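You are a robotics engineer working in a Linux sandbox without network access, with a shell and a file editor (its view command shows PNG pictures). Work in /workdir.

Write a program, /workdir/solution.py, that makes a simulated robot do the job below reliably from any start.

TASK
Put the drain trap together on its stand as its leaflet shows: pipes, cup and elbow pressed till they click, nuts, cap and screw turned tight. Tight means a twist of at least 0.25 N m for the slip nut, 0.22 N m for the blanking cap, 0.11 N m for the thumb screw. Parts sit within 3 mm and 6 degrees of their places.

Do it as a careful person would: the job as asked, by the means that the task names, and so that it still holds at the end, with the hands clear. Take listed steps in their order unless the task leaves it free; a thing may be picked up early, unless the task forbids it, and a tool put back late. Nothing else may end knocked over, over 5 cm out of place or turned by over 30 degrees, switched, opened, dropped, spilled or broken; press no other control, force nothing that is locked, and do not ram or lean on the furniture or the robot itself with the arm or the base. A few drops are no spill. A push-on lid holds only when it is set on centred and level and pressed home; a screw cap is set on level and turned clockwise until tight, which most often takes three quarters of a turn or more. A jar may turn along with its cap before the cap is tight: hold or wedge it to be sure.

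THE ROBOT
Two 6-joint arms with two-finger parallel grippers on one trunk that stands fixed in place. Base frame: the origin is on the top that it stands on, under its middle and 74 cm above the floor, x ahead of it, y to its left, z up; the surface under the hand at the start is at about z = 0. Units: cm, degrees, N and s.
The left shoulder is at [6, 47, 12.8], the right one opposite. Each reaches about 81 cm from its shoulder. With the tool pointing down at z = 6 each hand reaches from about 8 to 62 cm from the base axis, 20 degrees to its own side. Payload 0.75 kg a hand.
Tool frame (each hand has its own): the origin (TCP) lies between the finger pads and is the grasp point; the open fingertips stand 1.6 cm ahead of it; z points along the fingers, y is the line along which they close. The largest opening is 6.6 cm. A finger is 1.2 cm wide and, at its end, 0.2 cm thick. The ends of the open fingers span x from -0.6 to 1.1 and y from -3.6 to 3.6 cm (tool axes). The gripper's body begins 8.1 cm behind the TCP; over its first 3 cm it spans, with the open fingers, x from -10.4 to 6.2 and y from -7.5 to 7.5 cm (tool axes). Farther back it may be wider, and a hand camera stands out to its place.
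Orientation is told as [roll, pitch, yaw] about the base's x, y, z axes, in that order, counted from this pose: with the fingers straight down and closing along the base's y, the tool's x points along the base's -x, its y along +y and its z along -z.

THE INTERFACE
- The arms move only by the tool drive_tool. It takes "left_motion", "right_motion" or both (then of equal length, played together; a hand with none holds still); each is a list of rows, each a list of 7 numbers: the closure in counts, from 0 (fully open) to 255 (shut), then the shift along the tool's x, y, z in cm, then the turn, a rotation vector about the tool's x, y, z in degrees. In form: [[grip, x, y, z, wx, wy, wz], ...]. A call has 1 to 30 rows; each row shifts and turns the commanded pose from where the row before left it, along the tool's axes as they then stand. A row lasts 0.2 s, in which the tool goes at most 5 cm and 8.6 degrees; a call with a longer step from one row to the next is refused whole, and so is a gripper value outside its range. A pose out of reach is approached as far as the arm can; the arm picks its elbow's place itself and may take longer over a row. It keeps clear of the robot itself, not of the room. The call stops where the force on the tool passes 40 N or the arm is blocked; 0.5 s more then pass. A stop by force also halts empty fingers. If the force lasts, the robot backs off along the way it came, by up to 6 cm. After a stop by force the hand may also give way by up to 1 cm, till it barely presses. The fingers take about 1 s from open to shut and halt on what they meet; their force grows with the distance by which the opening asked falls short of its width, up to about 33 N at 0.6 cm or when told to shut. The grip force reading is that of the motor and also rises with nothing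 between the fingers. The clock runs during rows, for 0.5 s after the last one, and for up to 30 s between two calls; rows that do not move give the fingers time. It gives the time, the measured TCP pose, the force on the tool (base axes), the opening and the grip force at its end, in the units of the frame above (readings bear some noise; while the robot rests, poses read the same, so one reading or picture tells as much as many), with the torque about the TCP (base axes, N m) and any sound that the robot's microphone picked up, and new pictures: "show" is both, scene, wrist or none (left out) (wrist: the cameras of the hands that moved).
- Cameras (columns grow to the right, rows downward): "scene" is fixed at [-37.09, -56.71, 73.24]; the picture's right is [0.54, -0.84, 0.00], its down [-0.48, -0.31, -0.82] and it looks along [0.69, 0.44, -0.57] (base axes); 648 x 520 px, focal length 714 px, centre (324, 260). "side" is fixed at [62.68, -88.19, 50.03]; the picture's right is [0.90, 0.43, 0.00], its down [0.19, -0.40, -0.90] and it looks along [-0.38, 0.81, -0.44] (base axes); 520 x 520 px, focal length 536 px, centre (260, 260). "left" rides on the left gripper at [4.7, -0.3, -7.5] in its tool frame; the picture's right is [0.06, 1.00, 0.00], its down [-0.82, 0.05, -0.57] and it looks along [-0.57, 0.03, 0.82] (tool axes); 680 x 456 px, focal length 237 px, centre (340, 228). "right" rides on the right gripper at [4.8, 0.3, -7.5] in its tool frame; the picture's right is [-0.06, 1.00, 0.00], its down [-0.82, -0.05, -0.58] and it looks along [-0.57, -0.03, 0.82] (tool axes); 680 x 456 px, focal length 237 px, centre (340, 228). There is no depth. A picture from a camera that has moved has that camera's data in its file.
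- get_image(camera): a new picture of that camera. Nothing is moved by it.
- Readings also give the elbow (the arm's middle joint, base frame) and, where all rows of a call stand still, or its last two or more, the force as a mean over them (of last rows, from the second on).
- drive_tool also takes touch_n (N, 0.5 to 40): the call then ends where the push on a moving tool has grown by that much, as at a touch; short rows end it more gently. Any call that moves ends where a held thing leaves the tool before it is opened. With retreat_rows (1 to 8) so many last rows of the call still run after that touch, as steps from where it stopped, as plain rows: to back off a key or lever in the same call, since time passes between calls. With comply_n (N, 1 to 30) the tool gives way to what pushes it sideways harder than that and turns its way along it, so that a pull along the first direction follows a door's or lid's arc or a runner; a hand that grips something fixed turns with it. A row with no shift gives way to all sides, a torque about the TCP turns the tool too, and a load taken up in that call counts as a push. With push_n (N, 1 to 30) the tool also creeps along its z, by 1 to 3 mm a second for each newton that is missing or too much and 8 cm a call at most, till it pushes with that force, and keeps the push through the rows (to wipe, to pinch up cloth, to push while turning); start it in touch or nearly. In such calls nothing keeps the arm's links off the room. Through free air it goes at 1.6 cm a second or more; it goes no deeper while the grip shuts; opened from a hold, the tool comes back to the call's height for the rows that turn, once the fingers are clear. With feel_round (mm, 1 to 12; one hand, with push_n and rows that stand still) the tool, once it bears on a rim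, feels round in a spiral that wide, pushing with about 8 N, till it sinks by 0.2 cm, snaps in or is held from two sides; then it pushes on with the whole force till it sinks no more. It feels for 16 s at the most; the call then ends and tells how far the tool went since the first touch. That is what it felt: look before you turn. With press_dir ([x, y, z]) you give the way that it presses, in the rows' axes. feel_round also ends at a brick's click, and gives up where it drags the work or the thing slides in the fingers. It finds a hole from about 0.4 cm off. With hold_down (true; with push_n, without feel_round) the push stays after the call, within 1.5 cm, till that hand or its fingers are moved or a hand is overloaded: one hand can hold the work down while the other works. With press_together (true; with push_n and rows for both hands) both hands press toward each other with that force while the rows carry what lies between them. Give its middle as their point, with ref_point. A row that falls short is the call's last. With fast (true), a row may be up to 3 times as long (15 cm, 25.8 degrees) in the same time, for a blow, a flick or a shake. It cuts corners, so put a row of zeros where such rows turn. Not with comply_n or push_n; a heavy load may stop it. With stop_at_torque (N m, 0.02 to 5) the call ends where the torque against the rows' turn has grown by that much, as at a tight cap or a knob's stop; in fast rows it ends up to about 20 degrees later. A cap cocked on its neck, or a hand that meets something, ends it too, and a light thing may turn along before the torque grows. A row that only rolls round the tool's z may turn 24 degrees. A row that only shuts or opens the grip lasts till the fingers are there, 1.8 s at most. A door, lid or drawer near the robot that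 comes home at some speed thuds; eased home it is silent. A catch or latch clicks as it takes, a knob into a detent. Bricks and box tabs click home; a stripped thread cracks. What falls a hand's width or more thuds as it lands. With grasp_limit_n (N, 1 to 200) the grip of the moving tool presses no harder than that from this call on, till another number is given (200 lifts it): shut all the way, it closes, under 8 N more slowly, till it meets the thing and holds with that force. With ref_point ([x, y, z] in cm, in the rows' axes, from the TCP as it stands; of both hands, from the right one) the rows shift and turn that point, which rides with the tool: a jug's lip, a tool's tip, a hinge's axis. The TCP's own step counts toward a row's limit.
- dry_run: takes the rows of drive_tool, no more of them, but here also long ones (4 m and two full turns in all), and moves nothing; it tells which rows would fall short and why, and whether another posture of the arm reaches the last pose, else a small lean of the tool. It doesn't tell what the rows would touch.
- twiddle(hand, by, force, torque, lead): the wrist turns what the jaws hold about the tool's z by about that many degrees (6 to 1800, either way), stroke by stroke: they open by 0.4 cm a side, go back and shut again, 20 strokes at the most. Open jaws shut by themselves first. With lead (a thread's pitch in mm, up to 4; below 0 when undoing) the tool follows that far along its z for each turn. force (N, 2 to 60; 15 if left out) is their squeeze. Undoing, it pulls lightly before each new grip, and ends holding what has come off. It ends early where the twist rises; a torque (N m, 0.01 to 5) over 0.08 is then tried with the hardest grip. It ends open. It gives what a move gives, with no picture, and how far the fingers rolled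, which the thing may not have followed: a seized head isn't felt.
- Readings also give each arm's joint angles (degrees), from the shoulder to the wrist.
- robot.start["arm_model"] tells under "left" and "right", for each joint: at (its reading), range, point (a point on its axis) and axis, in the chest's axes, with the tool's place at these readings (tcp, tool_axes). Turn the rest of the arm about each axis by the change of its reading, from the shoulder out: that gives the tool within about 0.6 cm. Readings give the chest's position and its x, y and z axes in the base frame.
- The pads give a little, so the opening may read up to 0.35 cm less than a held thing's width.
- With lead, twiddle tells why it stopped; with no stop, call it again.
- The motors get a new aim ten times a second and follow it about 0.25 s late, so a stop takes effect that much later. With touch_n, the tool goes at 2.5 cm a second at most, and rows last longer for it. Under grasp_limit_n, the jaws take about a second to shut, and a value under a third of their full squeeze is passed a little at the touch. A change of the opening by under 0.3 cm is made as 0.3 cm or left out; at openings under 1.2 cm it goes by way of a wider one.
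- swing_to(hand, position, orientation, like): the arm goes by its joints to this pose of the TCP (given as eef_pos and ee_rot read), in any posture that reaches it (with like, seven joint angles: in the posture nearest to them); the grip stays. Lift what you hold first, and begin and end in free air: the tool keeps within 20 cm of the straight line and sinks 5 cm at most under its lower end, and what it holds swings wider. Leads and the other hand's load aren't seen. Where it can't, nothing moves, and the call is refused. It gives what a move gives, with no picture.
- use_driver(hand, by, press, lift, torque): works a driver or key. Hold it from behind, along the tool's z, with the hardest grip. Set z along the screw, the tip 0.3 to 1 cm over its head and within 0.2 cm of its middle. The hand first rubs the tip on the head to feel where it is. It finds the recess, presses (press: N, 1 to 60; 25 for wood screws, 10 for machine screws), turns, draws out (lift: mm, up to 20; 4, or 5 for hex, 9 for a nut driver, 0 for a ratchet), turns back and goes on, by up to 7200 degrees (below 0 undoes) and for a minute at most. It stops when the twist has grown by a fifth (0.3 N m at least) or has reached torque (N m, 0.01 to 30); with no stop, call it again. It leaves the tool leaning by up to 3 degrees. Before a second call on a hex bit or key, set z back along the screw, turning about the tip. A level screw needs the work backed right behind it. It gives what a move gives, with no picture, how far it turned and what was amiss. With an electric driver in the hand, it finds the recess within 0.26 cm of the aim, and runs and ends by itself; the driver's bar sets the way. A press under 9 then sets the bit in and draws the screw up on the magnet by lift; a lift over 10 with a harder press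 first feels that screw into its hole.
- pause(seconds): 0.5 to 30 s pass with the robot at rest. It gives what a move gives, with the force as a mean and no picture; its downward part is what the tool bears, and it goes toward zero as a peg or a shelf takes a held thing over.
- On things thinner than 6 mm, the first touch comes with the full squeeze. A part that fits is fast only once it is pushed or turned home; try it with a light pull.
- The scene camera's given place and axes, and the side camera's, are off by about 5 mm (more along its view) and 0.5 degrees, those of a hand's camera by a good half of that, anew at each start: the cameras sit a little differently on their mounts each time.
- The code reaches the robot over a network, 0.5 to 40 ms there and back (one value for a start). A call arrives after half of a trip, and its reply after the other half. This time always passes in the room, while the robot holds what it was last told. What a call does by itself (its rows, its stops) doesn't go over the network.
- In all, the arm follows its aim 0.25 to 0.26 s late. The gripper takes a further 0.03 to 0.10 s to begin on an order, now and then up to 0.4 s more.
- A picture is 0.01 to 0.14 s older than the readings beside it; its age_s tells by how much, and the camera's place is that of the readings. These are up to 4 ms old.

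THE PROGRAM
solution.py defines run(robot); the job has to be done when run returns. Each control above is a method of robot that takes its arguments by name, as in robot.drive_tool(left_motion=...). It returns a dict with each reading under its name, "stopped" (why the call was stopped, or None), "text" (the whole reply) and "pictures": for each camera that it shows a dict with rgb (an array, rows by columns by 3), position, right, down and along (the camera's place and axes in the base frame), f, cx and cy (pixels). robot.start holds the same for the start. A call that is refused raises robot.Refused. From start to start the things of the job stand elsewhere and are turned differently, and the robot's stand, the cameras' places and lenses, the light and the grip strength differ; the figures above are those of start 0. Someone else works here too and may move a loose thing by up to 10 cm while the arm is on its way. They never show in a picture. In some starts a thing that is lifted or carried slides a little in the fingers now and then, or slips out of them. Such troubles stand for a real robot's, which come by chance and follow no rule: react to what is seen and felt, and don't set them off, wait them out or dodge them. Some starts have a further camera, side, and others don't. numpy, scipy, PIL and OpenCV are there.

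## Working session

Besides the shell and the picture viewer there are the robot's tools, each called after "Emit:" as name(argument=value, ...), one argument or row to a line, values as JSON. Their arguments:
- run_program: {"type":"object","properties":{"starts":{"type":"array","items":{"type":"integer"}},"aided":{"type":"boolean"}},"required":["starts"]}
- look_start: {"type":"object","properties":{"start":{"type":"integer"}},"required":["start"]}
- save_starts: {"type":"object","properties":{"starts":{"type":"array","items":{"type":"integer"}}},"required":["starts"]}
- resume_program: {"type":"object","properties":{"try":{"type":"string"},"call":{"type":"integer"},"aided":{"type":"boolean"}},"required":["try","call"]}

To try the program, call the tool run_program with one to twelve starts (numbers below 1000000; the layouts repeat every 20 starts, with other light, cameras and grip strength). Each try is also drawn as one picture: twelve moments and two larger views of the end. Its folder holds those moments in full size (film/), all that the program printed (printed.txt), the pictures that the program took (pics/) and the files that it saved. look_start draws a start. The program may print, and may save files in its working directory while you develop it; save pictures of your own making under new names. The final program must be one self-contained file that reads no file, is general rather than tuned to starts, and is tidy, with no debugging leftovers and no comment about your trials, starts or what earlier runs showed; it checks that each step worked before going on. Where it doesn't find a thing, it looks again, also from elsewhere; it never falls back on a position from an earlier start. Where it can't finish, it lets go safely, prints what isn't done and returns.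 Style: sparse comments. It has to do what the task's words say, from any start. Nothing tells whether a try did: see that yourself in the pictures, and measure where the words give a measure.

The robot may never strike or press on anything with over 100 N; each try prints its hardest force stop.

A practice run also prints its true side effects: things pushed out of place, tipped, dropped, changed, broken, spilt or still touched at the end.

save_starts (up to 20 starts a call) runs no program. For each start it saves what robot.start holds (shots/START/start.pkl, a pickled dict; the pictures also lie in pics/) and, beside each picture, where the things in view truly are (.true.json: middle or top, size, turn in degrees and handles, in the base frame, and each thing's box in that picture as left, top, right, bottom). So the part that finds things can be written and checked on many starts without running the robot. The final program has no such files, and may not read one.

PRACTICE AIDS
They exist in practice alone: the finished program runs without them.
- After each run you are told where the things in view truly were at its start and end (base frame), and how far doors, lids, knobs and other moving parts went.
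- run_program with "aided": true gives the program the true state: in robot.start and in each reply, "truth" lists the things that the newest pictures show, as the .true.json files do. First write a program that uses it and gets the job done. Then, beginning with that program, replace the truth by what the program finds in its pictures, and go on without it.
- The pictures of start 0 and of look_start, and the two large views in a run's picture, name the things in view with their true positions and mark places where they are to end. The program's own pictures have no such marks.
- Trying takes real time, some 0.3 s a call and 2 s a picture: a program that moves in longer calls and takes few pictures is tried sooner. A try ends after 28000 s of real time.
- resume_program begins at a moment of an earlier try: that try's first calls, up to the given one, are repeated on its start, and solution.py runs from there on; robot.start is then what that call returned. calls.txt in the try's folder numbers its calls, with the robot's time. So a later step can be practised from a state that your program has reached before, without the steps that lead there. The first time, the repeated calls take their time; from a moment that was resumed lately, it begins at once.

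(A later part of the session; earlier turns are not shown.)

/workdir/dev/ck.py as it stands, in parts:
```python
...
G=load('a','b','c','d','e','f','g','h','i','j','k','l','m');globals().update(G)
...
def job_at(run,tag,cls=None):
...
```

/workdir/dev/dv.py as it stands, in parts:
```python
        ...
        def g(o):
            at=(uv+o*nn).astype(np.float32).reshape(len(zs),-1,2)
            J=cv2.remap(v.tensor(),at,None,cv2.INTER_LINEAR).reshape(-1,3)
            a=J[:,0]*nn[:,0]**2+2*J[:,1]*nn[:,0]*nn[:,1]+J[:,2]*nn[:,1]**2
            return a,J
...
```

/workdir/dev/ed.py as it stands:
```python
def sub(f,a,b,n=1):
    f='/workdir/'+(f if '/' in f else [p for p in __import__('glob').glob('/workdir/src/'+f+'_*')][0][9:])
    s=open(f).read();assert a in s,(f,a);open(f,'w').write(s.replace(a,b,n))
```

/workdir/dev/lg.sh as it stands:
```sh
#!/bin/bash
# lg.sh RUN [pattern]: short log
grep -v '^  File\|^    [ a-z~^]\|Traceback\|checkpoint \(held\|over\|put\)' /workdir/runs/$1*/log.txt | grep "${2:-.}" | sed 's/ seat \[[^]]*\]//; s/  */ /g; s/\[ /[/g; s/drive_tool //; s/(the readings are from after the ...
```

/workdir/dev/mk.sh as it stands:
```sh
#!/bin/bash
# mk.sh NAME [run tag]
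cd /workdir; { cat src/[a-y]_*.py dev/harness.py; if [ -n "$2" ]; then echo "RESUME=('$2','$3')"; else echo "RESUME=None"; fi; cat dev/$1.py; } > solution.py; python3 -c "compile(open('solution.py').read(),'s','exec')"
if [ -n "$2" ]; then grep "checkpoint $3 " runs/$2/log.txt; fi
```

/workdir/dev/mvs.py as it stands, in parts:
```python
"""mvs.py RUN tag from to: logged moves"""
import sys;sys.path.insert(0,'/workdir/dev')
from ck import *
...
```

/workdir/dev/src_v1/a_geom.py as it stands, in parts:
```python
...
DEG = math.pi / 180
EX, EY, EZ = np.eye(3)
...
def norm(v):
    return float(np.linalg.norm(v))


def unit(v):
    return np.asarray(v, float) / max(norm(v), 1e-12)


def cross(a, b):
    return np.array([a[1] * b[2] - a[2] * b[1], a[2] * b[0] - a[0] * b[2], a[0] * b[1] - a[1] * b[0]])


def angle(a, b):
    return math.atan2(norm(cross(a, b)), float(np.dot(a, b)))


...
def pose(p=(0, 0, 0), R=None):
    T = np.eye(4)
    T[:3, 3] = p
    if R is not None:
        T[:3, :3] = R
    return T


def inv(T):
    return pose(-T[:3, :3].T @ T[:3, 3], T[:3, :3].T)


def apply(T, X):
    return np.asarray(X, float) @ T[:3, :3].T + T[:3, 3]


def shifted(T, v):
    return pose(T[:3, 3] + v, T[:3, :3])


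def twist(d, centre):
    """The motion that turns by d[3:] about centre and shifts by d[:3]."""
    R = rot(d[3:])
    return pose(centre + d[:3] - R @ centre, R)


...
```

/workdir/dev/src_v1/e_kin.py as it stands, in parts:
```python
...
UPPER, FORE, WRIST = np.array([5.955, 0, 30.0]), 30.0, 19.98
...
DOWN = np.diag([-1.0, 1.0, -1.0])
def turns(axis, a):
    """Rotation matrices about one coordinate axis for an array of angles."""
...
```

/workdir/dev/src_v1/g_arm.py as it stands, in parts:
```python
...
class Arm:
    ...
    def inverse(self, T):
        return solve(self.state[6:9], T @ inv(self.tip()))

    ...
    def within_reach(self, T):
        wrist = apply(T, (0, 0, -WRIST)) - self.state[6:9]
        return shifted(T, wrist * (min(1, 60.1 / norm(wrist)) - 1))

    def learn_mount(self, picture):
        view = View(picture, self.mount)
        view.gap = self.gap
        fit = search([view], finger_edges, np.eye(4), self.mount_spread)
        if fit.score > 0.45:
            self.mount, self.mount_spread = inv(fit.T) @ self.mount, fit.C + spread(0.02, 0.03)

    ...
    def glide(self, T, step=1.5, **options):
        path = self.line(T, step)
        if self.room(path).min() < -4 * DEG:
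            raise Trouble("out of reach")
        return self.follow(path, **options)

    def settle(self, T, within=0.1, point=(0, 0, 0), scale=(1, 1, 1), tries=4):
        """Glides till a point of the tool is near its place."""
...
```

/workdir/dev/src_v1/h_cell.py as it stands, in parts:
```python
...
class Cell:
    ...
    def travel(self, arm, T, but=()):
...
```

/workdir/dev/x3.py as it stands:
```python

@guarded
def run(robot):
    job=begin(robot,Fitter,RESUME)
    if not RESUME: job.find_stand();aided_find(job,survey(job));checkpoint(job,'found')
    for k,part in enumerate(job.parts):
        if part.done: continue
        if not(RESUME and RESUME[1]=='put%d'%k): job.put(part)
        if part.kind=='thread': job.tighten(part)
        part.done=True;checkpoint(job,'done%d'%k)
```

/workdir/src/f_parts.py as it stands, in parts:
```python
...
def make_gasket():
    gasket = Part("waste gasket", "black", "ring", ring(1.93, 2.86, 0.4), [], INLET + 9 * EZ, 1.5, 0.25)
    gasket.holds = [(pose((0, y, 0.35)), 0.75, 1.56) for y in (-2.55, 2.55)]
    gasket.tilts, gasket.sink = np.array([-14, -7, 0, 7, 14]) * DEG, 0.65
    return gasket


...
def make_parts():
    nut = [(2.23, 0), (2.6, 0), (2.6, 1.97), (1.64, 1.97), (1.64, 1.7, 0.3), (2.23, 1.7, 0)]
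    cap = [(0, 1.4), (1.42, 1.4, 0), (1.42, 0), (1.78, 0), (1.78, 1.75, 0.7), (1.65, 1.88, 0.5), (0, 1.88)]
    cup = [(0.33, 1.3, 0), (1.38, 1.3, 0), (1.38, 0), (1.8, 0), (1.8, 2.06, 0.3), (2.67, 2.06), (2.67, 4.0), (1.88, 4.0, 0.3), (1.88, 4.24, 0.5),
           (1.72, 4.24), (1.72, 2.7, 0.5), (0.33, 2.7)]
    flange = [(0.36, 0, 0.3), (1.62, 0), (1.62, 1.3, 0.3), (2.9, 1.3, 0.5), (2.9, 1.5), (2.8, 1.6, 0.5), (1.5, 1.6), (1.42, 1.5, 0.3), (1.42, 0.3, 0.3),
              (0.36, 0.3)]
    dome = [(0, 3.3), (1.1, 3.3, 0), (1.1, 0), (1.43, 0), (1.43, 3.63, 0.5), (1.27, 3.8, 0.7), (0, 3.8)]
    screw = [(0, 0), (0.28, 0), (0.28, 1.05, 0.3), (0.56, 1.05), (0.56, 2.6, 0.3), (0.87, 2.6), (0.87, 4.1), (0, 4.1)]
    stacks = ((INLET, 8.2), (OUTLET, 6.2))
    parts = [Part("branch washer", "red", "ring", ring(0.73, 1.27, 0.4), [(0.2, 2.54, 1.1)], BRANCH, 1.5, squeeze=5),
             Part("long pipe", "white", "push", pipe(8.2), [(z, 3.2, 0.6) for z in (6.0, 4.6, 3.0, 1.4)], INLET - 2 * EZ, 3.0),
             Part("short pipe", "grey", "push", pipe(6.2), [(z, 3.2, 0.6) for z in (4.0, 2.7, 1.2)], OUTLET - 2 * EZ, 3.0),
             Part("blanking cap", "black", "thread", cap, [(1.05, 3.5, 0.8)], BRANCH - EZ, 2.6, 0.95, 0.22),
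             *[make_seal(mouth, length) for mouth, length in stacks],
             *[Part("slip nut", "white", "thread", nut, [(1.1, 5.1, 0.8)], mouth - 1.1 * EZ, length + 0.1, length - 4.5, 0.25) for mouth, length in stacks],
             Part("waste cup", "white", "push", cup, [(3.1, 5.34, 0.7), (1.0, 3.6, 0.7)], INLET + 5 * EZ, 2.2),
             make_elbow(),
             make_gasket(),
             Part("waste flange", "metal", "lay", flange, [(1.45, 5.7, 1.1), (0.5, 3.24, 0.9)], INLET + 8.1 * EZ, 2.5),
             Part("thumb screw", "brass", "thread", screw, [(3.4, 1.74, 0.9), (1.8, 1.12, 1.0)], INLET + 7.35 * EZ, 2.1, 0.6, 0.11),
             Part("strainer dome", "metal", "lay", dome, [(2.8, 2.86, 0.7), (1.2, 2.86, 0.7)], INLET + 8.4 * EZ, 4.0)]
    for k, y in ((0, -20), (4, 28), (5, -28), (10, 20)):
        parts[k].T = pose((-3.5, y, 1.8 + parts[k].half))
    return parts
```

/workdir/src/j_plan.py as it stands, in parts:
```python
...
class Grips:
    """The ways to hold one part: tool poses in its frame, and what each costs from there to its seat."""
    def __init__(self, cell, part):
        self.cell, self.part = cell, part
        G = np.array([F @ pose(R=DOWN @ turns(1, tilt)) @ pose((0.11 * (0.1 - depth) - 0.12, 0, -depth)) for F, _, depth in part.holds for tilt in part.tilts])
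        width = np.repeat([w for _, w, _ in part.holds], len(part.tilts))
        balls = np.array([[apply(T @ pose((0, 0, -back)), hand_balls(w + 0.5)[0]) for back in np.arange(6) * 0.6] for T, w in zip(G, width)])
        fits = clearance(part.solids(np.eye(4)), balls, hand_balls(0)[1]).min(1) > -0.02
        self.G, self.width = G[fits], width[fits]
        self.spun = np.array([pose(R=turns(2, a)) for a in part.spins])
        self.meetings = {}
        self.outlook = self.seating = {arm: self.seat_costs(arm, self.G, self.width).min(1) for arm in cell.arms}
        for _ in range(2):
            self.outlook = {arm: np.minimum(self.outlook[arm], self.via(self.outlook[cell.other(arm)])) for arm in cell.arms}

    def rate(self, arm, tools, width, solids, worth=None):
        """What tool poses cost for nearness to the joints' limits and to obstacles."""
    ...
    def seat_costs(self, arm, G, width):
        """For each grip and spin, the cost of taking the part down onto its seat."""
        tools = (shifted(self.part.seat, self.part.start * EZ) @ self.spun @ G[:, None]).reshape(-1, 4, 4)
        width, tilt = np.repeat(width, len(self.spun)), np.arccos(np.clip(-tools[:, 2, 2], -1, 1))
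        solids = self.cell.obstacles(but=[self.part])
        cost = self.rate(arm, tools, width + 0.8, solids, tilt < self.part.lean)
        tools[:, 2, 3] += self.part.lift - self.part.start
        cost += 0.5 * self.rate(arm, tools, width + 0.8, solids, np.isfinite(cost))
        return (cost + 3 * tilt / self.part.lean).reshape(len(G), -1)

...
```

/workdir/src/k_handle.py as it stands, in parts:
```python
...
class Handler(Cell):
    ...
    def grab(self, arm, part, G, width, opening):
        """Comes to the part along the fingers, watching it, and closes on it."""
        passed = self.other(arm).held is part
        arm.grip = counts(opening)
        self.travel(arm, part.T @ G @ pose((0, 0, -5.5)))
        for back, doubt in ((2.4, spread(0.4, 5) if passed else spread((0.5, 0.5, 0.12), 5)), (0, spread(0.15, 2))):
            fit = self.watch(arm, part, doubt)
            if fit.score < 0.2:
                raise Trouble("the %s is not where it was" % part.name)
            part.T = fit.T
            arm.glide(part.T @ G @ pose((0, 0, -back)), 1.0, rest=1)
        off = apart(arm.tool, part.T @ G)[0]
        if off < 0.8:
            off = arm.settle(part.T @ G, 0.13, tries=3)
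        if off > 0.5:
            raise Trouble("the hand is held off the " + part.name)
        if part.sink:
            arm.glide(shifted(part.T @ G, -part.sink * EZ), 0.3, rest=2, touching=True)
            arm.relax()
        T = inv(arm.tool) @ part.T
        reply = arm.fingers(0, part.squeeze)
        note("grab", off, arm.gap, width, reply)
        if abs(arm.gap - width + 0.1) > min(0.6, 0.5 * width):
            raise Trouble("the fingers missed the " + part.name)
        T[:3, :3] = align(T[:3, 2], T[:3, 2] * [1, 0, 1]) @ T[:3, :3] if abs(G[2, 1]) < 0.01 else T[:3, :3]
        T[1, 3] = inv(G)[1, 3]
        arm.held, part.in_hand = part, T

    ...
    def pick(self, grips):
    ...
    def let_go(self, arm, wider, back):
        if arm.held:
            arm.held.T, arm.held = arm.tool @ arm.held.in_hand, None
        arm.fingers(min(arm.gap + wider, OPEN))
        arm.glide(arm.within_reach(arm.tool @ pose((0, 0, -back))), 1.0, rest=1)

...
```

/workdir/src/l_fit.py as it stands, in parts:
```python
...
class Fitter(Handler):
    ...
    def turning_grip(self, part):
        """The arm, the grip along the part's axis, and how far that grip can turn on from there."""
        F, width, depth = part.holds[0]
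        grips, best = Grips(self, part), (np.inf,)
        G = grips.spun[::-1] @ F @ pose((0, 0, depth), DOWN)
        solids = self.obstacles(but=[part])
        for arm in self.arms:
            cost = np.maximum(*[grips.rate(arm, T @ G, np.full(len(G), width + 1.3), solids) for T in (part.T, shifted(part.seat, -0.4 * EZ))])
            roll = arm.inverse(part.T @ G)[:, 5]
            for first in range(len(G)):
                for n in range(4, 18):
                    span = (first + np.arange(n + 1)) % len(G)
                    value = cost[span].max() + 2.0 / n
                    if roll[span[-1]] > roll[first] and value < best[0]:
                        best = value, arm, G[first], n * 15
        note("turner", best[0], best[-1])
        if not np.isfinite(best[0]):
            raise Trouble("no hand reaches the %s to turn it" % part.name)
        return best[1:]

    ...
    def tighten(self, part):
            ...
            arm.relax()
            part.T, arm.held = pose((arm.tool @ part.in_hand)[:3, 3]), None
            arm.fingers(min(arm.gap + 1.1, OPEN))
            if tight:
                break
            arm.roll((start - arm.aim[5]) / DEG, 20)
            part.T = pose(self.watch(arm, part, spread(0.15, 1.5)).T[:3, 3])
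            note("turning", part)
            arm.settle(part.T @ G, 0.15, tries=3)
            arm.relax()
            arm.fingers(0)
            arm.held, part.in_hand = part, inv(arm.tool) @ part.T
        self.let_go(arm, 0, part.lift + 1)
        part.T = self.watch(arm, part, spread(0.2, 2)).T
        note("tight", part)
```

View /workdir/v/s.png

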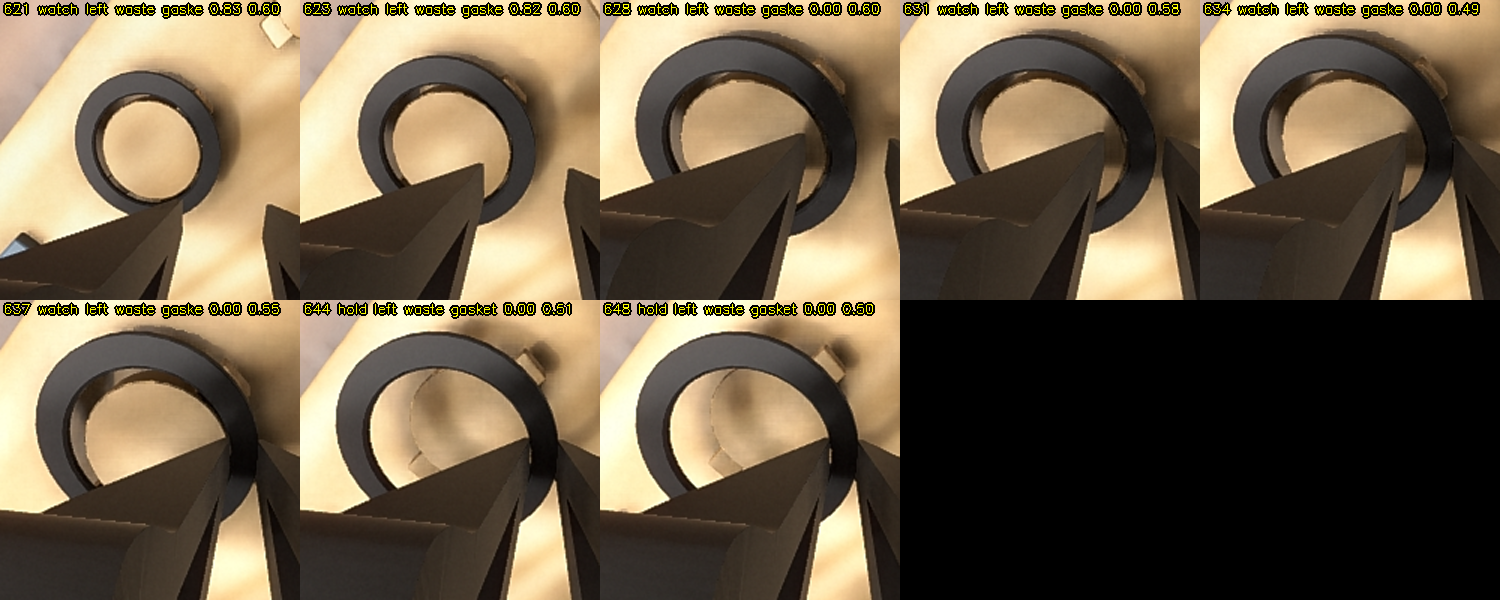

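```bash
cd /workdir; cat > /tmp/e.py <<'EOF'
import sys;sys.path.insert(0,'/workdir/dev')
from ed import *
sub('f','INLET + 9 * EZ, 1.5, 0.25)','INLET + 9 * EZ, 1.5, 0.1, squeeze=12)')
sub('f','0.75, 1.56) for y in (-2.55, 2.55)]','0.8, 1.56) for y in (-2.4, 2.4)]')
sub('f','* DEG, 0.65','* DEG, 0.5')
EOF
python3 /tmp/e.py; dev/mk.sh x3 027_start7 lifted; cp runs/025_start7/start.pkl runs/027_start7/ 2>/dev/null; ls runs/027_start7; tail -3 runs/027_start7/calls.txt | cut -c1-200
```

```text
== checkpoint lifted at call 648, t 1007, cpu 1
calls.txt
ck_lifted.pkl
film
film.png
log.txt
moves.pkl
pics
printed.txt
solution.py
start.pkl
views.pkl
646 1006.2 s drive_tool
647 1007.3 s drive_tool
648 1007.4 s get_image
```

Emit:
resume_program(
  try="027_start7",
  call=648,
  aided=true,
)

```text
start 7: the program ran to its end; ended at 1007 s after 0 calls; force stops 0; side effects: tp gasket is still touched; picture: runs/028_start7/film.png
truly, at the start (base frame, cm): pipe seal middle [28.8, 22.5, 2.1], turned -90.0 degrees; pipe seal middle [28.8, -33.5, 2.1], turned -90.0 degrees; branch washer middle [28.8, -25.5, 2.0], turned -90.0 degrees; waste gasket middle [28.8, 14.5, 2.0], turned -90.0 degrees; waste flange middle [43.3, -4.4, 1.7], turned -171.0 degrees; strainer dome middle [44.8, -18.3, 2.8], turned 19.0 degrees; long pipe middle [53.3, 6.4, 2.4], turned -180.0 degrees; short pipe middle [43.8, 4.1, 2.4], turned 128.0 degrees; slip nut middle [33.2, 31.7, 1.0], turned -68.0 degrees; slip nut middle [42.3, -34.3, 1.9], turned 93.0 degrees; outlet elbow middle [53.8, -34.3, 1.7], turned -81.0 degrees; blanking cap middle [53.2, -25.6, 1.0], turned -178.0 degrees; waste cup middle [48.1, 19.3, 3.0], turned -54.0 degrees; thumb screw middle [53.0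, -10.6, 0.9], turned 35.0 degrees; trap stand middle [32.3, -5.5, 5.9], turned -90.0 degrees; trap parts board middle [37.3, -5.5, 1.1], turned -90.0 degrees
truly, at the end (base frame, cm): waste gasket middle [28.7, 14.7, 4.5], turned -93.0 degrees; waste flange middle [43.3, -4.3, 1.7], turned -171.0 degrees; strainer dome middle [44.8, -18.3, 2.8], turned 19.0 degrees; long pipe middle [32.4, -4.3, 13.0], turned -73.0 degrees; short pipe middle [32.4, -12.8, 12.0], turned -120.0 degrees; slip nut middle [32.4, -4.3, 10.9], turned 58.0 degrees; slip nut middle [32.5, -12.8, 11.0], turned 13.0 degrees; outlet elbow middle [32.3, -13.5, 16.3], turned -97.0 degrees; blanking cap middle [32.3, 3.2, 9.4], turned -85.0 degrees; waste cup middle [32.4, -4.3, 18.0], turned -131.0 degrees; thumb screw middle [53.0, -10.6, 0.9], turned 35.0 degrees; trap stand middle [32.4, -5.3, 5.9], turned -90.0 degrees; trap parts board middle [37.4, -5.4, 1.1], turned -90.0 degrees; yellow t-shirt middle [36.9, -60.7, 3.7], its own corners (two of the hem, then the upper outer ends) [[37.3, -68.6, 0.6], [36.5, -61.4, 0.6], [46.7, -55.8, 0.6], [29.2, -66.2, 0.6]], the middle of its top edge [39.2, -52.3, 1.0], 21% lying open; washing basket middle [37.8, -61.0, 4.0], turned 0.0 degrees; trap leaflet middle [66.0, 36.5, 13.3], turned -90.0 degrees
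<run_path>.Trouble: the waste gasket cannot be passed to the other hand
```

```bash
cd /workdir; cat > /tmp/e.py <<'EOF'
import sys;sys.path.insert(0,'/workdir/dev')
from ed import *
sub('j','shifted(self.part.seat, self.part.start * EZ) @ self.spun','shifted(self.part.seat, (self.part.start + 0.25) * EZ) @ self.spun')
sub('dev/x3.py','''    for k,part in enumerate(job.parts):
        if part.done: continue''','''    for k,part in enumerate(job.parts):
        if part.done:
            if len(part.spins)>1: part.T=part.seat.copy()
            continue''')
sub('dev/x3.py','part.done=True;','part.done=True;part.T=part.seat.copy() if k<11 and k!=9 else part.T;')
EOF
python3 /tmp/e.py; dev/mk.sh x3 027_start7 lifted; cat dev/ck.py; cat > /tmp/t.py <<'EOF'
import sys;sys.path.insert(0,'/workdir/dev')
from ck import *
job=job_at('027_start7','lifted');globals().update(G)
for p in job.parts:
    if p.done and len(p.spins)>1:p.T=p.seat.copy()
for k in (10,11,12,13):
    p=job.parts[k];g=Grips(job,p);print(p.name,len(g.G),[g.seating[a].min().round(2) for a in job.arms])
    if k==10: print(g.seat_costs(job.arms[0],inv(p.in_hand)[None],np.array([.8])).round(1));job.arms[0].held=None
    p.T=p.seat.copy();p.done=True
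EOF
python3 /tmp/t.py
```

```text
== checkpoint lifted at call 648, t 1007, cpu 1
"""offline job from a checkpoint"""
import sys,os;sys.path.insert(0,'/workdir/dev')
from dv import *
G=load('a','b','c','d','e','f','g','h','i','j','k','l','m');globals().update(G)
class R0:
    def __init__(s,st): s.start=st
def job_at(run,tag,cls=None):
    run=glob.glob(f'/workdir/runs/{run}*')[0]
    ck=pickle.load(open(f'{run}/ck_{tag}.pkl','rb'));job=(cls or Handler)(R0(pickle.load(open(f'{run}/start.pkl','rb'))))
    for a,d,h in zip(job.arms,ck['arms'],ck['held']): a.__dict__.update(d);a.held=None if h is None else job.parts[h]
    for p,d in zip(job.parts,ck['parts']): p.__dict__.update({k:v for k,v in d.items() if k!='seat' or d['done']})
    feet=[rod(a.shoulder*[1,1,0],a.shoulder*[1,1,.2],11) for a in job.arms]
    job.fixed=job.fixed+place([rod((0,0,0),(0,0,12),7),rod((0,0,6),(-22,0,60),4)]+feet,ck['base'])
    return job
waste gasket 10 [np.float64(inf), np.float64(0.19)]
[[inf inf inf inf inf inf inf inf inf inf inf inf inf inf inf inf inf inf inf inf inf inf inf inf]]
waste flange 28 [np.float64(2.07), np.float64(0.36)]
thumb screw 34 [np.float64(1.92), np.float64(0.29)]
strainer dome 52 [np.float64(1.98), np.float64(0.6)]
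```

```bash
cd /workdir; cat > /tmp/e.py <<'EOF'
import sys;sys.path.insert(0,'/workdir/dev')
from ed import *
sub('f','np.array([-14, -7, 0, 7, 14]) * DEG, 0.5','np.arange(-21, 22, 7) * DEG, 0.55')
EOF
python3 /tmp/e.py; dev/mk.sh x3 025_start7 done9; cat > /tmp/t.py <<'EOF'
import sys;sys.path.insert(0,'/workdir/dev')
from ck import *
job=job_at('025_start7','done9');globals().update(G)
for p in job.parts:
    if p.done and len(p.spins)>1:p.T=p.seat.copy()
p=job.parts[10];g=Grips(job,p);print(p.name,len(g.G),[g.seating[a].round(2) for a in job.arms]);a,GG,w,o=g.pick(job.arms);print(a.name,(p.T@GG).round(2))
EOF
python3 /tmp/t.py
```

```text
== checkpoint done9 at call 617, t 978, cpu 8
waste gasket 14 [array([1.57,  inf,  inf,  inf,  inf,  inf, 1.75, 1.57,  inf,  inf,  inf,  inf,  inf, 1.55]), array([1.45, 1.02, 0.6 , 0.19, 0.61, 1.01, 1.43, 1.45, 1.03, 0.62, 0.2 , 0.59, 1.  , 1.43])]
left [[-0.71  0.71  0.   -1.6 ]
 [ 0.71  0.71  0.   21.5 ]
 [ 0.    0.   -1.    3.91]
 [ 0.    0.    0.    1.  ]]
```

Emit:
resume_program(
  try="025_start7",
  call=617,
  aided=true,
)

```text
start 7: the program ran to its end; ended at 992 s after 12 calls; force stops 0; side effects: tp gasket is still touched; picture: runs/029_start7/film.png
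truly, at the start (base frame, cm): pipe seal middle [28.8, 22.5, 2.1], turned -90.0 degrees; pipe seal middle [28.8, -33.5, 2.1], turned -90.0 degrees; branch washer middle [28.8, -25.5, 2.0], turned -90.0 degrees; waste gasket middle [28.8, 14.5, 2.0], turned -90.0 degrees; waste flange middle [43.3, -4.4, 1.7], turned -171.0 degrees; strainer dome middle [44.8, -18.3, 2.8], turned 19.0 degrees; long pipe middle [53.3, 6.4, 2.4], turned -180.0 degrees; short pipe middle [43.8, 4.1, 2.4], turned 128.0 degrees; slip nut middle [33.2, 31.7, 1.0], turned -68.0 degrees; slip nut middle [42.3, -34.3, 1.9], turned 93.0 degrees; outlet elbow middle [53.8, -34.3, 1.7], turned -81.0 degrees; blanking cap middle [53.2, -25.6, 1.0], turned -178.0 degrees; waste cup middle [48.1, 19.3, 3.0], turned -54.0 degrees; thumb screw middle [53.0, -10.6, 0.9], turned 35.0 degrees; trap stand middle [32.3, -5.5, 5.9], turned -90.0 degrees; trap parts board middle [37.3, -5.5, 1.1], turned -90.0 degrees
truly, at the end (base frame, cm): waste gasket middle [28.6, 14.8, 6.4], turned -94.0 degrees; waste flange middle [43.3, -4.3, 1.7], turned -171.0 degrees; strainer dome middle [44.8, -18.3, 2.8], turned 19.0 degrees; long pipe middle [32.4, -4.3, 13.0], turned -73.0 degrees; short pipe middle [32.4, -12.8, 12.0], turned -120.0 degrees; slip nut middle [32.4, -4.3, 10.9], turned 58.0 degrees; slip nut middle [32.5, -12.8, 11.0], turned 13.0 degrees; outlet elbow middle [32.3, -13.5, 16.3], turned -97.0 degrees; blanking cap middle [32.3, 3.2, 9.4], turned -85.0 degrees; waste cup middle [32.4, -4.3, 18.0], turned -131.0 degrees; thumb screw middle [53.0, -10.6, 0.9], turned 35.0 degrees; trap stand middle [32.4, -5.3, 5.9], turned -90.0 degrees; trap parts board middle [37.4, -5.4, 1.1],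 turned -90.0 degrees; yellow t-shirt middle [36.9, -60.7, 3.7], its own corners (two of the hem, then the upper outer ends) [[37.3, -68.6, 0.6], [36.5, -61.4, 0.6], [46.7, -55.8, 0.6], [29.2, -66.2, 0.6]], the middle of its top edge [39.2, -52.3, 1.0], 21% lying open; washing basket middle [37.8, -61.0, 4.0], turned 0.0 degrees; trap leaflet middle [66.0, 36.5, 13.3], turned -90.0 degrees
<run_path>.Trouble: the waste gasket cannot be passed to the other hand
```

```bash
cd /workdir; cat > /tmp/e.py <<'EOF'
import sys;sys.path.insert(0,'/workdir/dev')
from ed import *
sub('j','''        G = np.array([F @ pose(R=DOWN @ turns(1, tilt)) @ pose((0.11 * (0.1 - depth) - 0.12, 0, -depth)) for F, _, depth in part.holds for tilt in part.tilts])''',
'''        G = np.array([F @ pose((0, 0, 0.5 * abs(math.sin(tilt)) * bool(part.sink)), DOWN @ turns(1, tilt)) @ pose((0.11 * (0.1 - depth) - 0.12, 0, -depth))
                      for F, _, depth in part.holds for tilt in part.tilts])''')
EOF
python3 /tmp/e.py; dev/mk.sh x3 025_start7 done9; python3 /tmp/t.py; cat dev/mock.py
```

```text
== checkpoint done9 at call 617, t 978, cpu 8
waste gasket 14 [array([1.5 ,  inf,  inf,  inf,  inf,  inf, 1.69, 1.51,  inf,  inf,  inf,  inf,  inf, 1.49]), array([1.38, 0.98, 0.58, 0.19, 0.59, 0.97, 1.37, 1.38, 0.99, 0.6 , 0.2 , 0.58, 0.97, 1.37])]
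left [[-0.81 -0.5  -0.31 -3.99]
 [-0.47  0.87 -0.18 22.49]
 [ 0.36  0.   -0.93  3.89]
 [ 0.    0.    0.    1.  ]]
"""Kinematic stand-in that only checks that a program does not crash."""
import sys,runpy,pickle,numpy as np,os
from scipy.spatial.transform import Rotation as Rot
D=np.diag([-1.,1,-1])
class Refused(Exception): pass
class Mock:
    Refused=Refused
    def __init__(s,n):
        s.start=pickle.load(open(f'/workdir/shots/{n}/start.pkl','rb'));s.T={};s.M={};s.gap={}
        for h in('left','right'):
            T=np.eye(4);T[:3,:3]=Rot.from_euler('xyz',s.start[h+'_ee_rot'],degrees=True).as_matrix()@D;T[:3,3]=s.start[h+'_eef_pos'];s.T[h]=T
            p=s.start['pictures'][h];C=np.eye(4);C[:3,:3]=np.column_stack([p[k] for k in('right','down','along')]);C[:3,3]=p['position'];s.M[h]=np.linalg.inv(T)@C;s.gap[h]=6.6
        s.n=0
    def reply(s):
        r=dict(stopped=None,text='',t=0);s.n+=1
        for h,T in s.T.items():
            r.update({h+'_eef_pos':T[:3,3].tolist(),h+'_ee_rot':Rot.from_matrix(T[:3,:3]@D).as_euler('xyz',degrees=True).tolist(),h+'_finger_gap':s.gap[h],h+'_wrist_force':[0,0,0],h+'_torque':[0,0,0],h+'_finger_force':0})
        return r
    def drive_tool(s,**k):
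        for h in s.T:
            rows=k.get(h+'_motion')
            if rows is None: continue
            assert 1<=len(rows)<=30
            for r in rows:
                assert len(r)==7 and 0<=r[0]<=255 and np.linalg.norm(r[1:4])<=5 and np.linalg.norm(r[4:])<=8.6,r
                S=np.eye(4);S[:3,3]=r[1:4];S[:3,:3]=Rot.from_rotvec(r[4:],degrees=True).as_matrix();s.T[h]=s.T[h]@S;s.gap[h]=6.6*(1-r[0]/255)
        return s.reply()
    def twiddle(s,**k): return s.reply()
    def pause(s,**k): return s.reply()
    def get_image(s,camera):
        p=dict(s.start['pictures'][camera])
        if camera in s.T:
            C=s.T[camera]@s.M[camera];p.update(position=C[:3,3],right=C[:3,0],down=C[:3,1],along=C[:3,2],rgb=np.zeros_like(p['rgb']))
        return dict(pictures={camera:p})
if __name__=='__main__':
    os.makedirs('/tmp/mock',exist_ok=True);os.chdir('/tmp/mock');m=Mock(int(sys.argv[1]));runpy.run_path('/workdir/solution.py')['run'](m);print('calls',m.n)
```

Emit:
resume_program(
  try="025_start7",
  call=617,
  aided=true,
)

```text
start 7: the program ran to its end; ended at 1076 s after 59 calls; force stops 0; side effects: none; picture: runs/030_start7/film.png
truly, at the start (base frame, cm): pipe seal middle [28.8, 22.5, 2.1], turned -90.0 degrees; pipe seal middle [28.8, -33.5, 2.1], turned -90.0 degrees; branch washer middle [28.8, -25.5, 2.0], turned -90.0 degrees; waste gasket middle [28.8, 14.5, 2.0], turned -90.0 degrees; waste flange middle [43.3, -4.4, 1.7], turned -171.0 degrees; strainer dome middle [44.8, -18.3, 2.8], turned 19.0 degrees; long pipe middle [53.3, 6.4, 2.4], turned -180.0 degrees; short pipe middle [43.8, 4.1, 2.4], turned 128.0 degrees; slip nut middle [33.2, 31.7, 1.0], turned -68.0 degrees; slip nut middle [42.3, -34.3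, 1.9], turned 93.0 degrees; outlet elbow middle [53.8, -34.3, 1.7], turned -81.0 degrees; blanking cap middle [53.2, -25.6, 1.0], turned -178.0 degrees; waste cup middle [48.1, 19.3, 3.0], turned -54.0 degrees; thumb screw middle [53.0, -10.6, 0.9], turned 35.0 degrees; trap stand middle [32.3, -5.5, 5.9], turned -90.0 degrees; trap parts board middle [37.3, -5.5, 1.1], turned -90.0 degrees
truly, at the end (base frame, cm): waste gasket middle [32.6, -4.6, 20.3], turned -44.0 degrees; waste flange middle [32.4, -4.2, 20.0], turned 88.0 degrees; strainer dome middle [44.8, -18.3, 2.8], turned 19.0 degrees; long pipe middle [32.4, -4.2, 13.0], turned -73.0 degrees; short pipe middle [32.5, -12.8, 12.0], turned -121.0 degrees; slip nut middle [32.4, -4.2, 10.9], turned 58.0 degrees; slip nut middle [32.5, -12.7, 11.0], turned 13.0 degrees; outlet elbow middle [32.4, -13.5, 16.3], turned -97.0 degrees; blanking cap middle [32.3, 3.3, 9.4], turned -85.0 degrees; waste cup middle [32.4, -4.2, 18.0], turned -131.0 degrees; thumb screw middle [53.0, -10.6, 0.9], turned 35.0 degrees; trap stand middle [32.4, -5.2, 5.9], turned -90.0 degrees; trap parts board middle [37.4, -5.4, 1.1], turned -90.0 degrees; filter leaflet middle [66.7, -7.0, 13.3], turned -90.0 degrees; trap leaflet middle [66.0, 36.5, 13.3], turned -90.0 degrees
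<run_path>.Trouble: no grip reaches the thumb screw
```

```bash
cd /workdir; dev/lg.sh 030 . 200
```

```text
#621 watch left waste gasket sure 0.76 score 0.80 n128 [-0.04 -0. 0.13] [-7. 4.8 -0.1]
#623 watch left waste gasket sure 0.68 score 0.69 n117 [-0. 0.01 -0.1 ] [0.4 0.7 -0.1]
#627 grab 0.10 0.58 0.80 F 10.5 0.0
#629 hold left waste gasket sure 0.77 score 0.43 n82 [0.15 0.07 -0.04] [0.1 0.1 0. ]
#629 TRUE held waste gasket [-3.4 20.2 6.3] tilt 2 yaw -89.00 believed [-3.75 20.19 6.51]
#631 hold left waste gasket sure 0.50 score 0.50 n74 [-0.28 -0.03 -0.1 ] [0. 0. 0.]
#636 hold left waste gasket sure 0.52 score 0.50 n74 [-0. -0.02 0.15] [0. -0.1 0. ]
#640 TRUE over waste gasket [0.2 1. 21.4] tilt 10 yaw -43.00 believed [-0.01 1.12 21.46]
#641 down 0.78 [0.01 0.04 0.88] [7.8 -13.41 5.97]
#642 down 0.25 [0.02 -0.07 0.23] [7.82 -14.29 6.25]
#643 down -0.28 [0.02 -0.1 0.13] [7.32 -12.35 5.7 ]
#644 hold left waste gasket sure 0.49 score 0.58 n76 [0.11 -0.06 -0.15] [0.1 0.1 0. ]
#644 TRUE down waste gasket [0.2 0.9 20.3] tilt 4 yaw -42.00 believed [0.1 0.88 20.48]
#648 watch left waste gasket sure 0.51 score 0.55 n119 [0.14 -0.26 0.42] [4.4 3.4 -0. ]
#648 TRUE put waste gasket [0.2 0.9 20.3] tilt 4 yaw -42.00 believed [0.14 0.81 20.67]
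== checkpoint done10 at call 648, t 1014, cpu 1
#651 watch right waste flange sure 0.55 score 0.55 n210 [-0.1 0.13 0. ] [-0.5 1.5 -0. ]
#653 watch right waste flange sure 0.65 score 0.54 n222 [0.04 -0.05 -0.03] [0.2 -0.2 0. ]
#656 grab 0.08 5.49 5.70 F 0.1 33.1
#658 hold right waste flange sure 0.71 score 0.47 n218 [0.05 0.02 0.02] [-0.6 -0.4 0. ]
#658 TRUE held waste flange [10.9 0.9 4.5] tilt 1 yaw -170.00 believed [10.92 0.99 4.39]
#661 hold right waste flange sure 0.48 score 0.48 n217 [0.01 -0.01 -0. ] [-0. -0.4 -0. ]
#666 hold right waste flange sure 0.50 score 0.49 n218 [0. -0. -0.01] [0.3 0.1 0. ]
#668 TRUE over waste flange [0. 1.2 21.9] tilt 3 yaw 89.00 believed [-0.04 1.06 21.7 ]
#669 down 1.20 [0.04 0.04 1.16] [8.54 13.67 5.86]
#670 down 0.55 [0.02 -0.01 1.11] [8. 12.77 8.16]
 #671 t1072 {'push_n': 8, 'feel_round': 3}: the right tool went since the first touch: [-0.03, -0.02, 0.02] | stopped in row 10 (right hand): it sank and bears again, or is held from two sides
#671 felt 0.31 [0.55 -1.39 11.44]
#672 hold right waste flange sure 0.54 score 0.51 n218 [-0.01 0. -0.04] [0.2 -0.2 0. ]
#672 TRUE down waste flange [0.1 1.3 20.4] tilt 5 yaw 88.00 believed [0.08 1.11 20.24]
#676 watch right waste flange sure 0.57 score 0.60 n205 [0.09 0.02 0.06] [2.9 0.9 0. ]
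#676 TRUE put waste flange [0.1 1.3 20. ] tilt 4 yaw 88.00 believed [0.09 1.09 19.91]
== checkpoint done11 at call 676, t 1076, cpu 2
<run_path>.Trouble: no grip reaches the thumb screw
```

```bash
cd /workdir; python3 dev/sv.py 030 636,644,648,666,672,676 2.5 100 no
```

```text
(no output)
```

View /workdir/v/s.png

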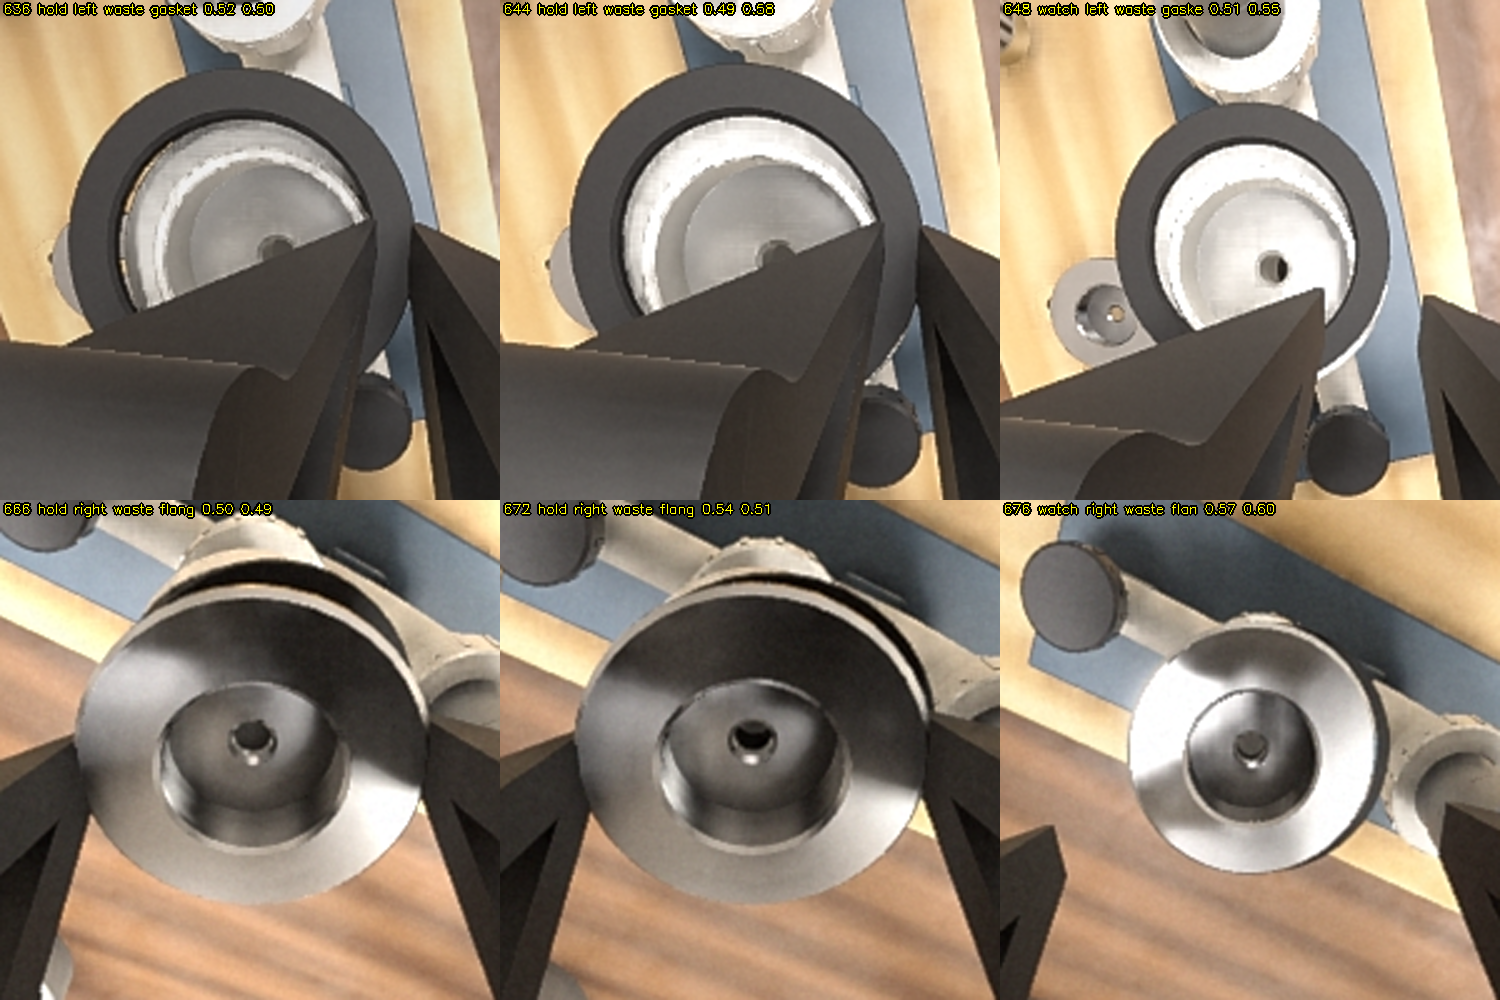

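```bash
cd /workdir; cat > /tmp/e.py <<'EOF'
import sys;sys.path.insert(0,'/workdir/dev')
from ed import *
sub('f','[(3.4, 1.74, 0.9), (1.8, 1.12, 1.0)]','[(3.4, 1.74, 0.9), (3.4, 1.74, 1.2), (1.8, 1.12, 1.25)]')
EOF
python3 /tmp/e.py; dev/mk.sh x3 030_start7 done11; cat > /tmp/t.py <<'EOF'
import sys;sys.path.insert(0,'/workdir/dev')
from ck import *
job=job_at('030_start7','done11',G['Fitter']);globals().update(G)
p=job.parts[12];print(p.T.round(2));g=Grips(job,p);print(p.name,len(g.G),[g.seating[a].min().round(2) for a in job.arms]);a,GG,w,o=g.pick(job.arms);print(a.name,(p.T@GG).round(2),inv(GG).round(2))
p.T=shifted(p.seat,.6*EZ);print(job.turning_grip(p))
EOF
python3 /tmp/t.py
```

```text
== checkpoint done11 at call 676, t 1076, cpu 2
[[ 0.04  0.55 -0.84 20.75]
 [ 0.02 -0.84 -0.55 -5.09]
 [-1.    0.   -0.04  1.01]
 [ 0.    0.    0.    1.  ]]
thumb screw 64 [np.float64(1.91), np.float64(0.33)]
right [[-0.8  -0.55  0.25 19.52]
 [-0.52  0.84  0.16 -5.89]
 [-0.3  -0.   -0.95  2.17]
 [ 0.    0.    0.    1.  ]] [[ 0.26 -0.    0.97 -1.06]
 [-0.   -1.    0.    0.  ]
 [ 0.97 -0.   -0.26  1.55]
 [ 0.    0.    0.    1.  ]]Traceback (most recent call last):
  File "/tmp/t.py", line 5, in <module>
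    p.T=shifted(p.seat,.6*EZ);print(job.turning_grip(p))
                                    ~~~~~~~~~~~~~~~~^^^
  File "/workdir/src/l_fit.py", line 67, in turning_grip
    raise Trouble("no hand reaches the %s to turn it" % part.name)
Trouble: no hand reaches the thumb screw to turn it
```

```bash
cd /workdir; cat > /tmp/e.py <<'EOF'
import sys;sys.path.insert(0,'/workdir/dev')
from ed import *
sub('g','''    def learn_mount(''','''    def leaned(self, T, point=(0, 0, 1)):
        """The pose T, leaning about a point of the tool as far as it takes to be within reach."""
        centre = apply(T, point)
        axis = unit(cross(apply(T, (0, 0, -WRIST)) - centre, self.state[6:9] - centre))
        for lean in np.arange(0, 30, 0.5) * DEG:
            L = twist(np.r_[0, 0, 0, axis * lean], centre) @ T
            if norm(apply(L, (0, 0, -WRIST)) - self.state[6:9]) < 60.1:
                break
        return L

    def learn_mount(''')
sub('k','self.travel(arm, part.T @ G @ pose((0, 0, -5.5)))','self.travel(arm, arm.leaned(part.T @ G @ pose((0, 0, -5.5))))')
sub('k','arm.glide(part.T @ G @ pose((0, 0, -back)), 1.0, rest=1)','arm.glide(arm.leaned(part.T @ G @ pose((0, 0, -back))), 1.0, rest=1)')
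sub('k','arm.settle(part.T @ G, 0.13, tries=3)','arm.settle(arm.leaned(part.T @ G), 0.13, tries=3)')
sub('k','arm.glide(arm.within_reach(arm.tool @ pose((0, 0, -back))), 1.0, rest=1)','arm.glide(arm.leaned(arm.tool @ pose((0, 0, -back))), 1.0, rest=1)')
sub('l','''            cost = np.maximum(*[grips.rate(arm, T @ G, np.full(len(G), width + 1.3), solids) for T in (part.T, shifted(part.seat, -0.4 * EZ))])
            roll = arm.inverse(part.T @ G)[:, 5]''','''            tools = [np.array([arm.leaned(T @ g) for g in G]) for T in (part.T, part.seat)]
            cost = np.maximum(*[grips.rate(arm, T, np.full(len(G), width + 1.3), solids) for T in tools]) + 20 * angle(tools[0][0, :3, 2], -EZ)
            roll = arm.inverse(tools[0])[:, 5]''')
sub('l','arm.settle(part.T @ G, 0.15, tries=3)','arm.settle(arm.leaned(part.T @ G), 0.15, tries=3)')
EOF
python3 /tmp/e.py; dev/mk.sh x3 030_start7 done11; python3 /tmp/t.py
```

```text
== checkpoint done11 at call 676, t 1076, cpu 2
[[ 0.04  0.55 -0.84 20.75]
 [ 0.02 -0.84 -0.55 -5.09]
 [-1.    0.   -0.04  1.01]
 [ 0.    0.    0.    1.  ]]
thumb screw 64 [np.float64(1.91), np.float64(0.33)]
right [[-0.8  -0.55  0.25 19.52]
 [-0.52  0.84  0.16 -5.89]
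 [-0.3  -0.   -0.95  2.17]
 [ 0.    0.    0.    1.  ]] [[ 0.26 -0.    0.97 -1.06]
 [-0.   -1.    0.    0.  ]
 [ 0.97 -0.   -0.26  1.55]
 [ 0.    0.    0.    1.  ]]
(<Arm object at 0x7f33a9e96350>, array([[ 0.966, -0.259,  0.   ,  0.   ],
       [-0.259, -0.966,  0.   ,  0.   ],
       [ 0.   ,  0.   , -1.   ,  2.25 ],
       [ 0.   ,  0.   ,  0.   ,  1.   ]]), 255)
```

Emit:
resume_program(
  try="030_start7",
  call=676,
  aided=true,
)

```text
start 7: the program ran to its end; ended at 1099 s after 20 calls; force stops 0; side effects: tp screw is still touched; picture: runs/031_start7/film.png
truly, at the start (base frame, cm): pipe seal middle [28.8, 22.5, 2.1], turned -90.0 degrees; pipe seal middle [28.8, -33.5, 2.1], turned -90.0 degrees; branch washer middle [28.8, -25.5, 2.0], turned -90.0 degrees; waste gasket middle [28.8, 14.5, 2.0], turned -90.0 degrees; waste flange middle [43.3, -4.4, 1.7], turned -171.0 degrees; strainer dome middle [44.8, -18.3, 2.8], turned 19.0 degrees; long pipe middle [53.3, 6.4, 2.4], turned -180.0 degrees; short pipe middle [43.8, 4.1, 2.4], turned 128.0 degrees; slip nut middle [33.2, 31.7, 1.0], turned -68.0 degrees; slip nut middle [42.3, -34.3, 1.9], turned 93.0 degrees; outlet elbow middle [53.8, -34.3, 1.7], turned -81.0 degrees; blanking cap middle [53.2, -25.6, 1.0], turned -178.0 degrees; waste cup middle [48.1, 19.3, 3.0], turned -54.0 degrees; thumb screw middle [53.0, -10.6, 0.9], turned 35.0 degrees; trap stand middle [32.3, -5.5, 5.9], turned -90.0 degrees; trap parts board middle [37.3, -5.5, 1.1], turned -90.0 degrees
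truly, at the end (base frame, cm): waste gasket middle [28.9, 14.8, 2.0], turned -86.0 degrees; waste flange middle [32.4, -4.2, 19.6], turned 91.0 degrees; strainer dome middle [44.8, -18.3, 2.8], turned 19.0 degrees; long pipe middle [32.4, -4.3, 13.0], turned -77.0 degrees; short pipe middle [32.4, -12.8, 12.0], turned -120.0 degrees; slip nut middle [32.4, -4.3, 10.9], turned 58.0 degrees; slip nut middle [32.5, -12.8, 11.0], turned 13.0 degrees; outlet elbow middle [32.4, -13.5, 16.3], turned -97.0 degrees; blanking cap middle [32.3, 3.2, 9.4], turned -85.0 degrees; waste cup middle [32.4, -4.3, 18.0], turned -135.0 degrees; thumb screw middle [43.4, 2.6, 7.2], turned -123.0 degrees; trap parts board middle [37.4, -5.4, 1.1], turned -90.0 degrees; trap stand middle [32.4, -5.3, 5.9], turned -89.0 degrees; filter leaflet middle [66.7, -7.0, 13.3], turned -90.0 degrees; trap leaflet middle [66.0, 36.5, 13.3], turned -90.0 degrees
<run_path>.Trouble: the hand is held off the thumb screw
```

```bash
cd /workdir; dev/lg.sh 031 . 200
```

```text
#680 watch right thumb screw sure 0.00 score 0.44 n88 [-0.17 -0.06 0.01] [0.7 -1. 0.2]
#682 watch right thumb screw sure 0.00 score 0.39 n104 [-0.04 -0.01 0.11] [0.5 -0.8 -0.2]
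#687 grab 0.19 1.65 1.74 F 0.0 32.3
#689 hold right thumb screw sure 0.00 score 0.52 n73 [-0.13 0.01 -0.14] [-0.1 0.1 -0.4]
#691 hold right thumb screw sure 0.74 score 0.51 n70 [-0.12 0. 0.4 ] [0.2 3.2 0.5]
#693 watch left thumb screw sure 0.57 score 0.67 n100 [-0.08 -0.05 0.01] [-1.6 -0.5 -0.5]
#695 watch left thumb screw sure 0.53 score 0.62 n73 [-0. -0.07 -0.06] [-0.8 0.2 -1.3]
<run_path>.Trouble: the hand is held off the thumb screw
```

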